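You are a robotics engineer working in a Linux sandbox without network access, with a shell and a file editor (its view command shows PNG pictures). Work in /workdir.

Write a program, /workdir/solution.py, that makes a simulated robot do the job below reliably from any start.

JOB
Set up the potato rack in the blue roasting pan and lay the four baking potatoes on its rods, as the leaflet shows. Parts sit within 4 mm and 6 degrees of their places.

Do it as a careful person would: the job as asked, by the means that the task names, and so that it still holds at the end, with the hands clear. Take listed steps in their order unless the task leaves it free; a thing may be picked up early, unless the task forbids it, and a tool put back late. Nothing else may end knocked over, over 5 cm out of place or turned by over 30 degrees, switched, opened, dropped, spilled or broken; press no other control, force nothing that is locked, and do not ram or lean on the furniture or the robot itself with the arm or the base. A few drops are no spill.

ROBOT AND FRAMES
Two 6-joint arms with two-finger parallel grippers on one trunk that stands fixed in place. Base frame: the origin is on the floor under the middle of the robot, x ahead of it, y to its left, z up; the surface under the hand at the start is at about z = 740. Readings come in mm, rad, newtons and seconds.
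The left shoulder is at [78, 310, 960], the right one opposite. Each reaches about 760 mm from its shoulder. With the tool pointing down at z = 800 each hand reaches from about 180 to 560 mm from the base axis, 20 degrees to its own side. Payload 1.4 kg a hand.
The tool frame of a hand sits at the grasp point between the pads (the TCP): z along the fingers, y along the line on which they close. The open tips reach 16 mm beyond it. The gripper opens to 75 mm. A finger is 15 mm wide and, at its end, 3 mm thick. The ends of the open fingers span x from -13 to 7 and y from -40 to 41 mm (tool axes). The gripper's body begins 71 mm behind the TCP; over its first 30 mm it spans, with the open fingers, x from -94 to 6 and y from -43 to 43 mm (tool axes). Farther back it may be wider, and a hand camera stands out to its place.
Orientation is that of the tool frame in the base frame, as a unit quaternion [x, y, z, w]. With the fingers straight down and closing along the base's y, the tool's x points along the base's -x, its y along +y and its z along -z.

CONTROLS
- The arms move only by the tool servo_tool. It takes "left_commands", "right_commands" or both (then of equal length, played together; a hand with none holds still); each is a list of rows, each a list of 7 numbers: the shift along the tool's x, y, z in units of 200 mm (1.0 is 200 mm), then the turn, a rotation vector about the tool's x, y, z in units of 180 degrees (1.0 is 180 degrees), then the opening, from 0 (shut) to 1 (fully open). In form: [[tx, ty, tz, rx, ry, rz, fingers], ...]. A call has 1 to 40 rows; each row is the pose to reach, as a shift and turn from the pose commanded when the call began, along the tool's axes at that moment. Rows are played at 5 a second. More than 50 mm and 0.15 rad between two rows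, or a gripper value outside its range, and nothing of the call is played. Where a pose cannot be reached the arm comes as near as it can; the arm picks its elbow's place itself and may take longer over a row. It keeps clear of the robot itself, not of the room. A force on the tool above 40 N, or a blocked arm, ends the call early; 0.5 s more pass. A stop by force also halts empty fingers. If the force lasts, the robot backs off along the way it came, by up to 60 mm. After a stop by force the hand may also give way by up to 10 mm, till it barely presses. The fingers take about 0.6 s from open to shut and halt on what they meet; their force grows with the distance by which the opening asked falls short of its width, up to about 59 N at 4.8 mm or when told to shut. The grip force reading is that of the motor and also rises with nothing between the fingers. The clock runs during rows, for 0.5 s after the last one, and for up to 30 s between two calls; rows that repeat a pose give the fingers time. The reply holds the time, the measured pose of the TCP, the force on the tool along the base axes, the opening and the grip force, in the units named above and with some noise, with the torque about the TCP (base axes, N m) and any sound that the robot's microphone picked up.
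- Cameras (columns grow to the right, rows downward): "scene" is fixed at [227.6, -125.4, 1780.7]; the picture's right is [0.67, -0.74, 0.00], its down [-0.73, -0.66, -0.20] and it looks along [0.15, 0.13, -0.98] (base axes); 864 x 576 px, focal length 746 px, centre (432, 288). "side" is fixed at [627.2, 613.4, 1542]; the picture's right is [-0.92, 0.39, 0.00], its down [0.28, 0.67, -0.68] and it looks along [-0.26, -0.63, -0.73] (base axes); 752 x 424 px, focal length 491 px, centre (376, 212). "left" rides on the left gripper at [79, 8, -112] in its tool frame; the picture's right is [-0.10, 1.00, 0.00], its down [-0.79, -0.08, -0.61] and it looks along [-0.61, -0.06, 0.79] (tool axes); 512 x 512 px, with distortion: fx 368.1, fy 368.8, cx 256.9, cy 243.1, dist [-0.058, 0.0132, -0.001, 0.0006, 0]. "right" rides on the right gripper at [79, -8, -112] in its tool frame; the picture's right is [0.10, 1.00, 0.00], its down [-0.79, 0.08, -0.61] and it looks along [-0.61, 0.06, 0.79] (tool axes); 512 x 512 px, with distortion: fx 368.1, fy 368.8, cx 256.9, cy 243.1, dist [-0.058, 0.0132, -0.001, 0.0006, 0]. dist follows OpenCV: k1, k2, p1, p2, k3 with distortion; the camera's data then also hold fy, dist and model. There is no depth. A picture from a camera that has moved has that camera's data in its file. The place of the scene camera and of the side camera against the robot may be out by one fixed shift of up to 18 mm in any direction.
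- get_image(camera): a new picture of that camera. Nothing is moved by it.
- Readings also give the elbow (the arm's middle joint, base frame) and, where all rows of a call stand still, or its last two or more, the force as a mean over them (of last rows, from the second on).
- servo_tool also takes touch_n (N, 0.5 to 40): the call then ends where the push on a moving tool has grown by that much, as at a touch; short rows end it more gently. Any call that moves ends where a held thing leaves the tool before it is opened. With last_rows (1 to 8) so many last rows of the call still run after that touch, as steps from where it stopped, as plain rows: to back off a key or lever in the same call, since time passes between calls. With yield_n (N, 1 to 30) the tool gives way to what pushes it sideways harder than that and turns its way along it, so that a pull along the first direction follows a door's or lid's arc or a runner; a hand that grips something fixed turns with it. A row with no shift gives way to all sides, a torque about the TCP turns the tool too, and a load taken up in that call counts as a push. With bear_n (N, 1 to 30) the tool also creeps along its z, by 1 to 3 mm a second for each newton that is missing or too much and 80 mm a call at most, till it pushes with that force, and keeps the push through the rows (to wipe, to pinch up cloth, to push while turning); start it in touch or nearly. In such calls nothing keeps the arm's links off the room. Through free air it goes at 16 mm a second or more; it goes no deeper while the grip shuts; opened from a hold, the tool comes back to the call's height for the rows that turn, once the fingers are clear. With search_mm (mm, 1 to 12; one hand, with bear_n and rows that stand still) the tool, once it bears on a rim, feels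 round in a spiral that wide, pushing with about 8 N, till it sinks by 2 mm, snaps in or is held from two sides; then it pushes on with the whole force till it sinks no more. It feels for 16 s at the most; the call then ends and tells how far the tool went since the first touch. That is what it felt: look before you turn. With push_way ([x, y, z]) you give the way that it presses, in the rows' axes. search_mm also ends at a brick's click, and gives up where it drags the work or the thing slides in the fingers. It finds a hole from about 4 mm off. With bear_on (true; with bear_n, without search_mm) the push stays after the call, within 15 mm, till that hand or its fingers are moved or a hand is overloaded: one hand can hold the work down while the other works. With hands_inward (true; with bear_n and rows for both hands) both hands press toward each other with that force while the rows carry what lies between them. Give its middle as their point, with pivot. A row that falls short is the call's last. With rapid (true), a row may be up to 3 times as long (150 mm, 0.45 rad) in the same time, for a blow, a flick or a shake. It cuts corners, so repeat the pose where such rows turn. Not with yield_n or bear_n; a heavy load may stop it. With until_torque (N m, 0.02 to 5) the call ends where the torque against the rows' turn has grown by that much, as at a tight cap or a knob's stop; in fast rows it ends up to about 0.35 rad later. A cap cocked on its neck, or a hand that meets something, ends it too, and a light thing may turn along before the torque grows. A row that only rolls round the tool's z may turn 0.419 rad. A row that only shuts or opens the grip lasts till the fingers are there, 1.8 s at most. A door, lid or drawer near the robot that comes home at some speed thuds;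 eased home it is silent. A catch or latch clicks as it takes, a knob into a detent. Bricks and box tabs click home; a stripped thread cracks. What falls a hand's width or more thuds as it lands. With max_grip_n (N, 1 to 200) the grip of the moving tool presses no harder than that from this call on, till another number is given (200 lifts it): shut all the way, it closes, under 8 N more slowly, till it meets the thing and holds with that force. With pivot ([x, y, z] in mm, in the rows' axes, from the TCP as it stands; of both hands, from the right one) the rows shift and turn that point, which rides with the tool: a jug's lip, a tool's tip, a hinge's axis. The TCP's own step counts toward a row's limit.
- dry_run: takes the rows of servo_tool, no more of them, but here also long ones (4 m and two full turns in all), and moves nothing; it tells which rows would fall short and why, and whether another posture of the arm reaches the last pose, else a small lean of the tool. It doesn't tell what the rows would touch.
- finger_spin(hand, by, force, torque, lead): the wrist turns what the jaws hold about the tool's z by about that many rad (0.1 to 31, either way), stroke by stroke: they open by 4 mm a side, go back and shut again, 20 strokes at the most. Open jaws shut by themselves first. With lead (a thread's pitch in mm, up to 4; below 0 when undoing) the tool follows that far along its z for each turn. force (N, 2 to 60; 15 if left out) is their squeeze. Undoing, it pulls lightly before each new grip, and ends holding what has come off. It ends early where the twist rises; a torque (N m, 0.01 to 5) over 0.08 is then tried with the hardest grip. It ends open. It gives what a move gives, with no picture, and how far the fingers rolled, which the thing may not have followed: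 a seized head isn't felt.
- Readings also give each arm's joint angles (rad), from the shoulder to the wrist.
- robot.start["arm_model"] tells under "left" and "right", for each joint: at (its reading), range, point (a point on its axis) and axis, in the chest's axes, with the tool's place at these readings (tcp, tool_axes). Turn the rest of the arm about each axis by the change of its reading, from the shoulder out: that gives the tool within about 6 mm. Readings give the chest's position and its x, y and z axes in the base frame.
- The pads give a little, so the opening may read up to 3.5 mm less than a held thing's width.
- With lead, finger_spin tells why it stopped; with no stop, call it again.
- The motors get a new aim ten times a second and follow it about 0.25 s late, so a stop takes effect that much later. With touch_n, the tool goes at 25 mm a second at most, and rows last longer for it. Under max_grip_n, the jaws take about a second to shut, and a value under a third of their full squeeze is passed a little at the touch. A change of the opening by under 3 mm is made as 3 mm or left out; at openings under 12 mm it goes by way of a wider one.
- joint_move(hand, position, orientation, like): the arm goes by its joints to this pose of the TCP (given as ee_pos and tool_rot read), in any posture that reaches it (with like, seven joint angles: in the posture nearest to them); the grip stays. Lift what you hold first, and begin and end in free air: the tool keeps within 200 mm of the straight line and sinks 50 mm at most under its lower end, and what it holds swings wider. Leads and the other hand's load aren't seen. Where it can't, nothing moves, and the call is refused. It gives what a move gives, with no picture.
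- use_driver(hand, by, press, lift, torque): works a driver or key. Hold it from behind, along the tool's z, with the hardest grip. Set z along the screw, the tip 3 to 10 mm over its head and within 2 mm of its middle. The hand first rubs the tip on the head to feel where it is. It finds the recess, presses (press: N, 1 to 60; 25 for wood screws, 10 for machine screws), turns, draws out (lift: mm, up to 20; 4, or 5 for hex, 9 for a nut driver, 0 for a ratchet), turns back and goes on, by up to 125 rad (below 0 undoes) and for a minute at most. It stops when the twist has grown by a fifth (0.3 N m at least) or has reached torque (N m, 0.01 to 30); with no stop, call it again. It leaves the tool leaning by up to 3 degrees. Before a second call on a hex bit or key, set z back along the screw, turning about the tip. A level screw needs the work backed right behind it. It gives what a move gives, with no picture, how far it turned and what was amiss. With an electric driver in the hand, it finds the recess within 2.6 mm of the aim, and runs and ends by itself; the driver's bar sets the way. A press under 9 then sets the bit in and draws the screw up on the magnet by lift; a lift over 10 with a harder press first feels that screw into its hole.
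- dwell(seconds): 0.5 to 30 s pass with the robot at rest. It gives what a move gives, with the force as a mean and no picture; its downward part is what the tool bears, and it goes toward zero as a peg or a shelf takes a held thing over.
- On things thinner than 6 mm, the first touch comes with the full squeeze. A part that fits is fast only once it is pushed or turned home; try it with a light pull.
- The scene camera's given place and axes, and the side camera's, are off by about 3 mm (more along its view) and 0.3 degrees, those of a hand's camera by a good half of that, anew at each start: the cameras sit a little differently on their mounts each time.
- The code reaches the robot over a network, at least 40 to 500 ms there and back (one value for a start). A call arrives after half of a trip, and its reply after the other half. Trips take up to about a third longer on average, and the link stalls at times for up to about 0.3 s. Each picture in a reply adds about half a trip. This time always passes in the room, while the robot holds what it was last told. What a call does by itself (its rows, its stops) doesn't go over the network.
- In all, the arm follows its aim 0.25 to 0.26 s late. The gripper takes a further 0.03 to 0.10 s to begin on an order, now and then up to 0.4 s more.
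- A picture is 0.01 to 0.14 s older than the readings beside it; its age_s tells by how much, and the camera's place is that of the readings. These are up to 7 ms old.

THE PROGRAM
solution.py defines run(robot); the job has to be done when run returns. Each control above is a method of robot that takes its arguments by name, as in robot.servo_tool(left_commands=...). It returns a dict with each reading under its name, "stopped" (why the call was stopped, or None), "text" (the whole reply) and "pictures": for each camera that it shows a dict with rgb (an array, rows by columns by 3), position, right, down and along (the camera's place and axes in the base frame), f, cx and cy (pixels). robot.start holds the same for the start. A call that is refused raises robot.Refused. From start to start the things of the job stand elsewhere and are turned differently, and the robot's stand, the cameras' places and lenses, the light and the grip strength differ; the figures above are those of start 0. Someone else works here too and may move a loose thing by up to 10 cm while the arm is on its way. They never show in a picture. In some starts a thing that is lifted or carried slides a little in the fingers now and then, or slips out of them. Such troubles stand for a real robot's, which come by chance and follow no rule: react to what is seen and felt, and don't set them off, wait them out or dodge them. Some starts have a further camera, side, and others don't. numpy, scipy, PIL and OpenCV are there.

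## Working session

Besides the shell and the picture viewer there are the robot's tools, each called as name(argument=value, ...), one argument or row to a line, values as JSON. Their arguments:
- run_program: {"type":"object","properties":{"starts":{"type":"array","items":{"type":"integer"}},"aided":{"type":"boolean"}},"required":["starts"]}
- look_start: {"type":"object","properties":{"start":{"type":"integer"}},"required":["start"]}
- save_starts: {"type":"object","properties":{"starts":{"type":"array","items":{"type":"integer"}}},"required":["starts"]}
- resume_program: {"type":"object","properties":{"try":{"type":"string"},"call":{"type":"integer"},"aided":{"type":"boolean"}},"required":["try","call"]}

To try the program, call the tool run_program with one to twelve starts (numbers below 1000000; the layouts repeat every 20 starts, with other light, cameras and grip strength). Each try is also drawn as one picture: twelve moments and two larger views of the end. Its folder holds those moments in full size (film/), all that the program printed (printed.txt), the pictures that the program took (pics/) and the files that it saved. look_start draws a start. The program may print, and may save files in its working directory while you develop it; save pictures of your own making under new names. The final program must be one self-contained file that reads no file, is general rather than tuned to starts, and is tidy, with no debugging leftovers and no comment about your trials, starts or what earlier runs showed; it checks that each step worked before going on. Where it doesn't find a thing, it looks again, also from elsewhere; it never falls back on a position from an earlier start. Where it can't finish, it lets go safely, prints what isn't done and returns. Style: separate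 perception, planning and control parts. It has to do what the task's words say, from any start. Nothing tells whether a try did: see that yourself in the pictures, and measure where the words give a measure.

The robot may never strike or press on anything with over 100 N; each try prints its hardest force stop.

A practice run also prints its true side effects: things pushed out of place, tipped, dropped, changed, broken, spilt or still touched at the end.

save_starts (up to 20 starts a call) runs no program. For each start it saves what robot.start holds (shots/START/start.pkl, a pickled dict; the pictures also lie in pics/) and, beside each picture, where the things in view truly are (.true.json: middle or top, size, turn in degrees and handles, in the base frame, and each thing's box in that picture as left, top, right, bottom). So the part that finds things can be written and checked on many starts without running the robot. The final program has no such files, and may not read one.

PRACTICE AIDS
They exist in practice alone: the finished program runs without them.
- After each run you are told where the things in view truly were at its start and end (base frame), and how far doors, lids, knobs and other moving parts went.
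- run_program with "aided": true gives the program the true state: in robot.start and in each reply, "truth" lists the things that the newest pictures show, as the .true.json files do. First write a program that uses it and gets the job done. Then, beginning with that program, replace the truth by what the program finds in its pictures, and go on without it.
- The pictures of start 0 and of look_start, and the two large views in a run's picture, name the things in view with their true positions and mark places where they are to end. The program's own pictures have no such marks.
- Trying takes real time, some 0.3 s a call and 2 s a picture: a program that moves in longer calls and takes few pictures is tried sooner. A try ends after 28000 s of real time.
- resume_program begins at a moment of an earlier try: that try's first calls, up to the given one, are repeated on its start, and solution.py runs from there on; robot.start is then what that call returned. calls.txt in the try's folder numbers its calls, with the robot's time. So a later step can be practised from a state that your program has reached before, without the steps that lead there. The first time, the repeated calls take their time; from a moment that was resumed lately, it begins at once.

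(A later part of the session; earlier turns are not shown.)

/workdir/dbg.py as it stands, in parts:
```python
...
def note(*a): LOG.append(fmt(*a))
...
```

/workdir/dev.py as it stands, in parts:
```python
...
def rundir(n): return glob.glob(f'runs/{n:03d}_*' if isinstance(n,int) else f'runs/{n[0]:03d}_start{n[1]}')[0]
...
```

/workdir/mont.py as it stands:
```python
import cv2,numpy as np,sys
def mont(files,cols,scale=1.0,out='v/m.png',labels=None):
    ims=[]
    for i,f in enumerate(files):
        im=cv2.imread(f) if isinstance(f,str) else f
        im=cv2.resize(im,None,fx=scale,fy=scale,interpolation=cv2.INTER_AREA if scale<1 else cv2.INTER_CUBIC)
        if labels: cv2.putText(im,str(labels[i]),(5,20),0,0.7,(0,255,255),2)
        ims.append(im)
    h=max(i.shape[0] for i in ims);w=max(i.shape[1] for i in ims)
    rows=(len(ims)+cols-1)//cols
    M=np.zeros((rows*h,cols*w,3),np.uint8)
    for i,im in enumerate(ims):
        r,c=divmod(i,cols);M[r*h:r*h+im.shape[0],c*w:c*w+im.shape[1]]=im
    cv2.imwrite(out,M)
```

```bash
cd /workdir
sed -i "s#^def rundir.*#def rundir(n): return glob.glob(f'runs/{n:03d}_*' if isinstance(n,int) else f'runs/{n[0]:03d}_start{n[1]}')[0]#" dev.py
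for s in 0 1 2 3 4 5; do echo == $s; grep -v '   fit' runs/011_start$s/log.txt | grep -v ' view ' | grep -v '^ [0-9]' | grep -v chi| sed 's/array(//g; s/np.float64//g; s/  */ /g' | cut -c1-170; done
```

```text
== 0
offsets left [ 0.74 0.79 -0.84 -1.56 2.31 2.66] [ 0.36 1.48 1.74 -0.06 0.17 0.08] [0.16 0.05 0.04 0.04 0.05 0.07]
offsets right [-0.6 0.2 0.03 -0.67 -0.3 2.28] [-0.42 -0.64 -1.63 0.08 0.08 0.11] [0.12 0.05 0.04 0.04 0.06 0.07]
aligned 1 [ 2.94 1.72 63.47 0.27 -5.98 0.22] ('TRUE', [ -1.1 , -109.04, 69. ]), 0, 6, 'pan', [535.0, -57.0], -91.0)
 sunk 13.2 35.8 [-0.9, -0.5, 1.0]
 sunk 13.7 22.1 [0.2, -0.7, -0.4]
 sunk 6.1 16.0 [0.3, -0.9, -0.4]
seated [ 1.89 0.17 -2.02 0.04 -0.63 -0.25] [-2.6, -0.6, -0.7]
left ('TRUE', [ -1.08, -110.04, 30. ]), -1, 0, 'pan', [535.0, -57.0], -91.0)
aligned 1 [ 1.72 -1.63 63.86 -0.49 -5.66 -0.15] ('TRUE', [ 0.11, 108.02, 69. ]), 0, 5, 'pan', [535.0, -57.0], -91.0)
 sunk 13.6 35.4 [0.4, 0.8, 0.4]
 sunk 12.0 23.4 [0.6, 0.5, 0.3]
 sunk 8.0 15.4 [0.4, -0.1, 0.3]
seated [ 0.55 -0.12 -1.08 -0.04 -0.48 0.02] [-3.1, 1.6, -0.9]
left ('TRUE', [ -0.92, 110. , 30. ]), 0, 0, 'pan', [535.0, -57.0], -91.0)
plates done
== 1
offsets left [ 1.44 0.69 -0.87 -0.56 1.76 1.76] [-0.38 0.56 -0.49 -0.14 0.23 0.18] [0.16 0.06 0.04 0.04 0.05 0.04]
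offsets right [-1.4 0.25 0.16 0.91 -2.51 -3.26] [-0.79 -0.87 -0.37 -0.1 -0.05 -0.04] [0.15 0.04 0.06 0.04 0.04 0.08]
aligned 1 [ 2.44 0.91 62.47 0.44 -4.85 -0.03] ('TRUE', [ -1., -109., 68.]), 0, 4, 'pan', [585.0, 0.0], -90.0)
 sunk 12.9 33.6 [-2.5, -1.3, 0.0]
 sunk 10.8 22.8 [0.5, -0.2, 0.1]
 sunk 6.1 16.8 [0.6, 0.3, 0.0]
seated [ 1.03 0.33 -2.3 0.4 -0.39 -0.02] [-3.3, -0.4, -0.6]
left ('TRUE', [ -1., -110., 30.]), 0, 0, 'pan', [585.0, 0.0], -90.0)
aligned 1 [ 2.42 -1.63 64.44 -0.74 -5.2 -0.04] ('TRUE', [ 0., 108., 69.]), 0, 5, 'pan', [585.0, 0.0], -90.0)
 sunk 17.9 31.1 [-2.9, 0.2, -0.4]
 sunk 9.8 21.3 [1.1, 0.0, 0.1]
 sunk 6.0 15.2 [1.7, -0.5, 0.9]
seated [ 1.2 -0.52 -0.69 -0. -0.21 -0.05] [-3.9, 1.1, 0.2]
left ('TRUE', [ 0., 110., 30.]), 0, 0, 'pan', [585.0, 0.0], -90.0)
plates done
== 2
offsets left [ 1.31 0.14 -0.46 1.37 1.61 0.37] [ 0.7 -1.22 -1.79 0.11 0.12 0.05] [0.14 0.04 0.07 0.04 0.07 0.06]
offsets right [-0.73 0.31 -0.33 3.18 -0. -1.31] [ 0.47 -1.16 -0.39 0.18 -0.05 -0.08] [0.15 0.08 0.04 0.03 0.07 0.06]
aligned 2 [ 4.04 1.37 64.38 0.92 -5.43 0.14] ('TRUE', [ 0.9, -109. , 70. ]), 0, 5, 'pan', [567.0, -14.0], -91.0)
 sunk 13.1 36.1 [-0.8, 0.0, 0.9]
 sunk 10.7 25.4 [-1.4, -0.6, 0.3]
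 sunk 6.5 18.9 [0.9, 0.2, 0.5]
seated [ 2.67 0.22 0.45 0.28 -0.89 -0.15] [-2.3, -0.6, 0.7]
left ('TRUE', [ -1.06, -111.04, 30. ]), 0, 0, 'pan', [567.0, -14.0], -91.0)
aligned 1 [ 3.58 -0.75 63.19 -0.89 -5.33 0.11] ('TRUE', [ 2.1 , 109.05, 68. ]), 0, 5, 'pan', [567.0, -14.0], -91.0)
 sunk 15.3 32.5 [-0.8, 0.3, -0.2]
 sunk 10.8 21.7 [-1.3, -0.1, -0.3]
 sunk 5.8 15.9 [-0.9, 1.0, -0.2]
seated [ 0.5 0.15 -1.21 0. -0.31 0.04] [-2.2, 2.1, -0.8]
left ('TRUE', [ 0.08, 110.02, 30. ]), 0, 0, 'pan', [567.0, -14.0], -91.0)
plates done
== 3
offsets left [-0.68 0.71 -0.22 1.81 1.02 0.26] [ 0.24 -0.25 -0.92 0. 0.04 0.01] [0.14 0.05 0.05 0.04 0.05 0.07]
offsets right [ 0.16 -0.5 1.11 -1.51 -1.32 0.96] [ 0.66 1.33 0.57 -0.04 -0.02 -0.03] [0.13 0.03 0.05 0.04 0.05 0.08]
aligned 0 [ 2.54 0.9 62.11 0.46 -5.44 -0.15] ('TRUE', [ 0., -109., 67.]), 0, 5, 'pan', [535.0, 0.0], -90.0)
 sunk 13.2 33.8 [0.0, -0.3, -0.4]
 sunk 12.9 20.9 [-0.3, 0.3, -0.1]
 sunk 6.2 14.7 [-1.6, -1.0, 0.4]
seated [ 2.42 -0.12 -1.82 0.16 -0.37 -0.06] [-2.5, -0.5, -0.3]
left ('TRUE', [ 0., -110., 30.]), 0, 0, 'pan', [535.0, 0.0], -90.0)
aligned 1 [ 3.65 -1.69 63.98 -0.93 -5.21 0.02] ('TRUE', [ 2., 109., 68.]), 0, 5, 'pan', [535.0, 0.0], -90.0)
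 sunk 14.7 33.8 [-0.7, -0.7, -0.5]
 sunk 11.7 22.1 [1.2, 0.0, 0.8]
 sunk 5.5 16.6 [-0.5, 0.8, -0.5]
seated [-0.09 -0.11 -1.12 -0.13 -0.52 -0.11] [-2.8, -0.1, -0.8]
left ('TRUE', [ -1., 110., 30.]), 0, 0, 'pan', [535.0, 0.0], -90.0)
plates done
== 4
offsets left [ 1.62 -1.17 1.74 -2.84 0.95 -0.39] [-0.25 -2.77 -2.8 0.02 -0.1 -0.07] [0.15 0.06 0.04 0.02 0.04 0.05]
offsets right [-1.58 0.55 -0.5 3.12 -0.32 -1.95] [-1.51 -1.37 -0.43 0.05 0.08 0.11] [0.17 0.08 0.05 0.04 0.06 0.07]
aligned 1 [ 2.38 1.64 63.99 0.61 -6.09 0.19] ('TRUE', [ 0.66, -108.11, 69. ]), 0, 6, 'pan', [564.0, -57.0], -93.0)
 sunk 14.6 35.1 [-2.0, -1.8, -0.3]
 sunk 12.8 22.3 [-0.6, -0.5, -0.7]
 sunk 7.4 14.8 [-1.0, 0.1, -0.7]
seated [ 1.53 0.32 -1.91 -0.07 -0.22 -0.08] [-0.6, 0.1, -0.7]
left ('TRUE', [ 0.76, -110.11, 30. ]), 0, 0, 'pan', [564.0, -57.0], -93.0)
aligned 1 [ 2.72 -1.3 63.28 -1.03 -5.27 -0.17] ('TRUE', [ -0.71, 109.11, 68. ]), 0, 5, 'pan', [564.0, -57.0], -93.0)
 sunk 10.3 37.6 [-1.7, 1.6, 0.5]
 sunk 9.0 28.6 [-0.7, 1.7, -1.3]
 sunk 8.4 20.2 [0.0, 0.4, 0.4]
seated [ 3.44 -0.61 1.92 -0.28 -0.95 0.12] [-2.1, 0.8, 0.5]
left ('TRUE', [ -0.76, 110.11, 30. ]), 0, 0, 'pan', [564.0, -57.0], -93.0)
plates done
== 5
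offsets left [ 0.93 -0.23 0.58 -1.18 -0.67 0.22] [ 0.68 -1.27 -1.48 0. 0.03 -0.02] [0.14 0.05 0.03 0.04 0.06 0.06]
offsets right [-0.22 0.88 -0.92 3.7 3.18 -0.45] [-0.3 0.57 0.2 0.05 -0.01 -0. ] [0.15 0.06 0.04 0.04 0.06 0.06]
aligned 2 [ 2.87 1.43 63.74 0.36 -5.73 0.15] ('TRUE', [ -1., -109., 69.]), 0, 5, 'pan', [585.0, -50.0], -90.0)
 sunk 15.2 33.8 [-1.1, 0.8, -0.8]
 sunk 13.2 20.5 [-1.7, -0.6, -0.6]
 sunk 6.0 14.5 [-0.1, -0.5, -0.4]
seated [ 1.76 0.16 -1.97 -0.09 -0.66 -0.07] [-4.0, -1.1, -0.9]
left ('TRUE', [ -1., -110., 30.]), 0, 0, 'pan', [585.0, -50.0], -90.0)
aligned 1 [ 1.72 -1.31 62.66 -0.65 -5.28 -0.14] ('TRUE', [ -2., 109., 67.]), 0, 5, 'pan', [585.0, -50.0], -90.0)
 sunk 10.2 37.0 [-2.5, 1.2, 1.3]
 sunk 11.6 25.5 [-0.7, 1.0, 0.4]
 sunk 7.2 18.3 [1.7, -0.7, -1.0]
seated [ 3.12 -0.99 -0.2 -0.11 -0.87 0.19] [-2.7, 2.3, 0.4]
left ('TRUE', [ -1., 110., 30.]), 0, 0, 'pan', [585.0, -50.0], -90.0)
plates done
```

```bash
cd /workdir; ls; wc -l src/*.py
```

```text
a2.py
ba.py
ba2.py
ba3.pkl
ba3_y.pkl
base.py
build.sh
dbg.py
dev.py
e1.py
e2.py
extra.py
fit3.pkl
kin.py
lib.py
m1.py
m10.py
m2.py
m3.py
m4.py
m5.py
m6.py
m7.py
m8.py
m9.py
mont.py
pics
pot.pkl
runs
shots
sim.py
simrun.py
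solution.py
src
start0
t1.py
t10.py
t2.py
t3.py
t4.py
t5.py
t6.py
t7.py
t8.py
t9.py
v
v16.pkl
v16b.pkl
vis.py
  144 src/10_geometry.py
  259 src/20_view.py
  246 src/25_things.py
   98 src/30_calib.py
   81 src/35_scene.py
  154 src/40_plan.py
  185 src/50_arm.py
  192 src/60_job.py
 1359 total
```

```bash
cd /workdir; cat src/00*.py 2>/dev/null; cat src/10_geometry.py src/20_view.py
```

```text
"""Sets up the potato rack in the roasting pan and lays the four potatoes on its rods.

The file has four parts: geometry, perception, planning and control. The job itself is at
the end. Lengths are in mm; poses are 4 x 4 matrices.
"""
import copy
import itertools

import cv2
import numpy as np
from numpy.linalg import inv, norm
from scipy.linalg import block_diag
from scipy.ndimage import gaussian_filter1d
from scipy.spatial.transform import Rotation

# ======================================================================================
# GEOMETRY
# ======================================================================================

DEG = np.pi / 180
HANDS = ("left", "right")
SIDE = {"left": 1, "right": -1}
TABLE_Z = 740.0
DOWN = np.diag([-1.0, 1.0, -1.0])


def unit(v):
    v = np.asarray(v, float)
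    return v / (norm(v, axis=-1, keepdims=True) + 1e-12)


def rot(vector):
    return cv2.Rodrigues(np.asarray(vector, float))[0]


def rotvec(matrix):
    return Rotation.from_matrix(matrix[:3, :3]).as_rotvec()


def rot_x(degrees):
    return rot([degrees * DEG, 0, 0])


def rot_y(degrees):
    return rot([0, degrees * DEG, 0])


def rot_z(degrees):
    return rot([0, 0, degrees * DEG])


def pose(rotation=np.eye(3), position=(0, 0, 0)):
    T = np.eye(4)
    T[:3, :3], T[:3, 3] = rotation, position
    return T


def shift(x, y, z):
    return pose(position=(x, y, z))


def flat_pose(x, y, z, yaw):
    return pose(rot_z(yaw), (x, y, z))


def from_twist(twist):
    return pose(rot(twist[3:]), twist[:3])


def to_twist(T):
    return np.r_[T[:3, 3], rotvec(T)]


def apply(T, points):
    return np.asarray(points, float) @ T[:3, :3].T + T[:3, 3]


def heading(T):
    return np.arctan2(T[1, 0], T[0, 0]) / DEG


def spread(x, y, z, roll, pitch, yaw):
    """Standard deviations of a pose, in mm and degrees along its own axes."""
    return np.array([x, y, z, roll * DEG, pitch * DEG, yaw * DEG])


def facing(T, direction):
    """Of the two poses of a thing that is alike at both ends, the one whose x points this way."""
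    return T if T[:3, 0] @ np.asarray(direction, float) >= 0 else T @ pose(rot_z(180))


class Chain:
    """Kinematics of one arm, over its six real joints."""

    JOINTS = [0, 1, 3, 4, 5, 6]

    def __init__(self, start, hand):
        model, chest = start["arm_model"][hand], np.array(start["chest position"])
        self.at = np.array(model["at"])[self.JOINTS]
        self.range = np.array(model["range"])[self.JOINTS]
        self.points = np.array(model["point"])[self.JOINTS] + chest
        self.axes = unit(np.array(model["axis"])[self.JOINTS])
        axes = Rotation.from_matrix(np.array(model["tool_axes"]).T).as_matrix()
        self.tool = pose(axes, np.array(model["tcp"]) + chest)

    def frames(self, q):
        """The tool's pose and each joint's point and axis."""
        R, p, points, axes = np.eye(3), np.zeros(3), [], []
        for point, axis, angle in zip(self.points, self.axes, q - self.at):
            points.append(R @ point + p)
            axes.append(R @ axis)
            turn = rot(axis * angle)
            p, R = p + R @ (point - turn @ point), R @ turn
        return pose(R, p) @ self.tool, np.array(points), np.array(axes)

    def forward(self, q):
        return self.frames(q)[0]

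    def jacobian(self, q, frame):
        """How a frame that rides on the tool moves with each joint, along its own axes."""
        _, points, axes = self.frames(q)
        R = frame[:3, :3]
        return np.vstack([(np.cross(axes, frame[:3, 3] - points) @ R).T, (axes @ R).T])

    def inverse(self, T, seed):
        """The joint angles for a pose, or None if it is out of reach."""
        q, best = np.array(seed, float), np.inf
        for step in range(60):
            F, points, axes = self.frames(q)
            error = np.r_[T[:3, 3] - F[:3, 3], 200 * rotvec(T[:3, :3] @ F[:3, :3].T)]
            size = norm(error)
            if size < 0.03:
                return q
            if step > 8 and size > 0.98 * best:
                break
            best = min(best, size)
            J = np.vstack([np.cross(axes, F[:3, 3] - points).T, 200 * axes.T])
            change = np.linalg.solve(J.T @ J + 10 * np.eye(6), J.T @ error)
            q = q + change * min(1.0, 0.4 / np.abs(change).max())
            q = np.clip(q, self.range[:, 0], self.range[:, 1])
            q[2] = max(q[2], 0.28)
        return None


# ======================================================================================
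# PERCEPTION
# ======================================================================================

def blueness(colours):
    return np.log((colours[..., 2] + 8) / (colours[..., 0] + 8))


def white_balanced(rgb):
    """The picture with its colour cast taken out, judged by the things in it that are about grey."""
    image = rgb.astype(np.float32)
    few = image[::6, ::6].reshape(-1, 3)
    grey = few[(np.abs(blueness(few) - 0.05) < 0.22) & (few[:, 1] > 60) & (few.max(1) < 245)]
    if len(grey) > 50:
        image *= np.median(grey[:, 1:2] / grey, axis=0)
    return image


class View:
    """One picture, with its lens and the pose that the camera is believed to have."""

    FINGER = np.array([(7, 0, 17), (7, 3, 17), (-4, 0, 17), (-4, 3, 17), (6, 27, -52), (6, 33, -71),
                       (6, 0, -71), (-68, 0, -71), (-68, 27, -71)], float)

    def __init__(self, name, picture):
        self.name, self.rgb = name, picture["rgb"]
        self.image = white_balanced(self.rgb)
        self.height, self.width = self.rgb.shape[:2]
        axes = np.array([picture["right"], picture["down"], picture["along"]]).T
        self.given = pose(Rotation.from_matrix(axes).as_matrix(), picture["position"])
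        self.pose = self.given
        self.focal = np.array([picture["f"], picture.get("fy", picture["f"])], float)
        self.centre = np.array([picture["cx"], picture["cy"]], float) - 0.5
        self.dist = np.array(picture.get("dist", np.zeros(5)), float)
        self.free = np.ones((self.height, self.width), bool)
        self.joints = self.slack = self.mount = None

    def ride(self, joints, slack, mount, opening):
        """Notes where a hand's camera was, and blanks out the hand's own fingers and body."""
        self.joints, self.slack, self.mount = joints, slack, mount
        hidden = np.zeros(self.free.shape, np.uint8)
        for side in (1, -1):
            finger = (self.FINGER + [0, opening / 2, 0]) * [1, side, 1]
            pixels = self.project(apply(self.pose @ inv(mount), finger))
            cv2.fillConvexPoly(hidden, cv2.convexHull(np.round(pixels).astype(np.int32)), 1)
        hidden[int(0.69 * self.height):] = 1
        self.free = cv2.dilate(hidden, np.ones((15, 15), np.uint8)) == 0

    def with_hand(self):
        """The same view with the fingers not blanked out, for what lies between them."""
        other = copy.copy(self)
        other.free = self.free.copy()
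        other.free[:int(0.7 * self.height)] = True
        return other

    def without(self, points, margin=5):
        """The same view with the convex hull of these points blanked out."""
        other = copy.copy(self)
        points = points[(points - self.eye) @ self.pose[:3, 2] > 10]
        if len(points) > 2:
            hull = cv2.convexHull(np.clip(self.project(points), -9999, 9999).astype(np.int32))
            hidden = cv2.fillConvexPoly(np.zeros(self.free.shape, np.uint8), hull, 1)
            other.free = self.free & (cv2.dilate(hidden, np.ones((2 * margin + 1,) * 2, np.uint8)) == 0)
        return other

    @property
    def eye(self):
        return self.pose[:3, 3]

    def project(self, points):
        X = (np.asarray(points, float) - self.eye) @ self.pose[:3, :3]
        depth = np.maximum(X[..., 2], 1e-3)
        x, y = X[..., 0] / depth, X[..., 1] / depth
        k1, k2, p1, p2, k3 = self.dist
        r2 = np.minimum(x * x + y * y, 2.0)
        gain = 1 + r2 * (k1 + r2 * (k2 + r2 * k3))
        bent = [x * gain + 2 * p1 * x * y + p2 * (r2 + 2 * x * x),
                y * gain + p1 * (r2 + 2 * y * y) + 2 * p2 * x * y]
        return np.stack(bent, -1) * self.focal + self.centre

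    def rays(self, pixels):
        K = np.array([[self.focal[0], 0, self.centre[0]], [0, self.focal[1], self.centre[1]], [0, 0, 1]])
        flat = cv2.undistortPoints(np.asarray(pixels, float).reshape(-1, 1, 2), K, self.dist).reshape(-1, 2)
        return np.c_[flat, np.ones(len(flat))] @ self.pose[:3, :3].T

    def on_level(self, pixels, z):
        rays = self.rays(pixels)
        return self.eye + rays * ((z - self.eye[2]) / rays[:, 2])[:, None]

    def sample(self, pixels, image=None):
        """Picture values at a two-dimensional array of pixel places."""
        image = self.image if image is None else image
        return cv2.remap(image, pixels.astype(np.float32), None, cv2.INTER_LINEAR,
                         borderMode=cv2.BORDER_REPLICATE)

    def shows(self, pixels, margin=3):
        """Which pixel places lie in the picture and are not behind the camera's own hand."""
        u, v = pixels[..., 0], pixels[..., 1]
        inside = (u > margin) & (v > margin) & (u < self.width - 1 - margin) & (v < self.height - 1 - margin)
        rows = np.clip(np.round(v), 0, self.height - 1).astype(int)
        columns = np.clip(np.round(u), 0, self.width - 1).astype(int)
        return inside & self.free[rows, columns]

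    def profiles(self, pixels, normals, reach, along=2):
        """Colours across edges: the offsets in pixels, and one row of colours for each edge."""
        offsets = np.arange(-reach, reach + 0.01, 0.5)
        lines = pixels[:, None] + normals[:, None] * offsets[None, :, None]
        tangents = np.c_[-normals[:, 1], normals[:, 0]][:, None]
        rows = [self.sample(lines + tangents * k) for k in range(-along, along + 1)]
        return offsets, np.mean(rows, 0)


def linear(colours):
    """Picture values made proportional to light, in which blur leaves an edge in its place."""
    return 255 * (np.maximum(colours, 0) / 255) ** 2.2


def slope(rows, blur=1.0):
    return np.gradient(gaussian_filter1d(rows, blur, axis=1), 0.5, axis=1)


def closeness(offsets, reach):
    return np.exp(-0.5 * (offsets / reach) ** 2) * (np.abs(offsets) <= reach)


def peaks(rows, offsets):
    """Place, height and index of the highest value in each row."""
    k = np.clip(rows.argmax(1), 1, len(offsets) - 2)
    i = np.arange(len(rows))
    a, b, c = rows[i, k - 1], rows[i, k], rows[i, k + 1]
    return offsets[k] + 0.5 * np.clip(0.5 * (a - c) / np.minimum(a - 2 * b + c, -1e-6), -1, 1), b, k


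def behind_box(points, eye, low, high):
    rays = points - eye + 1e-9
    a, b = (np.asarray(low) - eye) / rays, (np.asarray(high) - eye) / rays
    enter, leave = np.minimum(a, b).max(1), np.maximum(a, b).min(1)
    return (enter < leave) & (enter < 1) & (leave > 0)


class Shape:
    """A thing's edges, and how they are told in a picture.

    `covers` are boxes in its own frame that hide what lies behind them.
    """

    covers = ()

    def covered(self, boxes):
        other = copy.copy(self)
        other.covers = self.covers + tuple(boxes)
        return other

    def edges(self, eye, spacing):
        """Points and tangents of the edges that show from a place in the thing's own frame.

        The cross product of the tangent and the line of sight points out of the thing.
        """
        raise NotImplementedError

    def match(self, view, pixels, normals, reach):
        """How far along its normal each edge is found, and whether it is found at all."""
        offsets, colours = view.profiles(pixels, normals, reach + 2)
        strength = norm(slope(colours), axis=2)
        rough, _, k = peaks(strength * closeness(offsets, reach), offsets)
        found, _, _ = peaks(norm(slope(linear(colours)), axis=2) * (np.abs(offsets - rough[:, None]) < 1.8), offsets)
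        return found, strength[np.arange(len(k)), k] > 5.0

    def outline(self, view, T, spacing=4.0):
        """The edges in a picture: points in the thing's frame, their pixels and their normals."""
        eye = apply(inv(T), view.eye)
        points, tangents = self.edges(eye, spacing / view.focal[0])
        pixels = view.project(apply(T, points))
        steps = view.project(apply(T, points + 0.1 * tangents)) - pixels
        ahead = (apply(T, points) - view.eye) @ view.pose[:3, 2] > 15
        keep = ahead & view.shows(pixels) & (norm(steps, axis=1) > 1e-3)
        for low, high in self.covers:
            keep &= ~behind_box(points, eye, low, high)
        steps = unit(steps[keep])
        return points[keep], pixels[keep], np.c_[steps[:, 1], -steps[:, 0]]


class Fit:
    """A fitted pose, with the number and share of edge points that agree with it.

    `information` and `measured` tell what the pictures alone say of the pose.
    """

    def __init__(self, T, count=0, share=0.0, information=np.zeros((6, 6)), measured=None):
        self.pose, self.count, self.share = T, count, share
        self.information, self.measured = information, measured

    def good(self, count, share):
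        return self.count >= count and self.share >= share


def fit_shape(shapes, views, guess, doubt, reaches=(6, 4, 3, 2), start=None):
    """Moves a shape until its edges lie on those of the pictures.

    It is held near the guess by `doubt`: standard deviations, or a covariance.
    """
    prior = np.diag(doubt ** -2.0) if doubt.ndim == 1 else inv(doubt)
    T = guess if start is None else start
    probes = np.diag([0.01] * 3 + [1e-4] * 3)
    for reach in reaches:
        found, expected = [], 0
        for view, shape in itertools.product(views, shapes):
            points, pixels, normals = shape.outline(view, T)
            expected += len(points)
            if len(points):
                offsets, ok = shape.match(view, pixels, normals, reach)
                found.append((view, points[ok], (pixels + normals * offsets[:, None])[ok], normals[ok]))
        if sum(len(f[1]) for f in found) < 6:
            return Fit(T)

        def misses(at):
            return np.concatenate([((v.project(apply(at, p)) - m) * n).sum(1) for v, p, m, n in found])

        r = misses(T)
        J = np.array([(misses(T @ from_twist(p)) - r) / p.sum() for p in probes]).T
        for scale in (1.0, 0.5, 0.25, 0.2):
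            weights = 1 / (1 + (r / max(0.5, scale * reach)) ** 2) / max(1.0, 0.2 * reach) ** 2
            information = J.T @ (J * weights[:, None])
            pull = J.T @ (weights * r) + prior @ to_twist(inv(guess) @ T)
            T = T @ from_twist(-np.linalg.solve(information + prior, pull))
            r = misses(T)
    count = int((np.abs(r) < 1.2).sum())
    alone = -np.linalg.solve(information + 1e-3 * prior, J.T @ (weights * r))
    return Fit(T, count, count / expected, information, T @ from_twist(alone))


def along_lines(starts, ends, eye, spacing):
    """Points on straight edges, evenly spread as seen from the eye; and the edge of each."""
    a, b = starts - eye, ends - eye
    angles = np.arccos(np.clip((unit(a) * unit(b)).sum(1), -1, 1))
    total = np.r_[0, np.cumsum(angles)]
    marks = np.arange(spacing / 2, total[-1], spacing)
    k = np.searchsorted(total, marks, "right") - 1
    t = (marks - total[k]) / angles[k]
    near, far = norm(a[k], axis=1) * np.sin(t * angles[k]), norm(b[k], axis=1) * np.sin((1 - t) * angles[k])
    t = (near / (near + far))[:, None]
    return starts[k] * (1 - t) + ends[k] * t, unit(ends - starts)[k], k


class Convex(Shape):
    """A convex thing, of which the silhouette is used."""

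    def __init__(self, vertices):
        self.vertices = np.asarray(vertices, float)

    def edges(self, eye, spacing):
        rays = unit(self.vertices - eye)
        ahead = unit(rays.min(0) + rays.max(0))
        across = unit(np.cross(ahead, [0.3, 0.5, 0.8]))
        flat = rays @ np.c_[across, np.cross(ahead, across)] / np.maximum(rays @ ahead, 0.02)[:, None]
        hull = self.vertices[cv2.convexHull((1000 * flat).astype(np.float32), returnPoints=False).ravel()]
        return along_lines(hull, np.roll(hull, -1, 0), eye, spacing)[:2]
```

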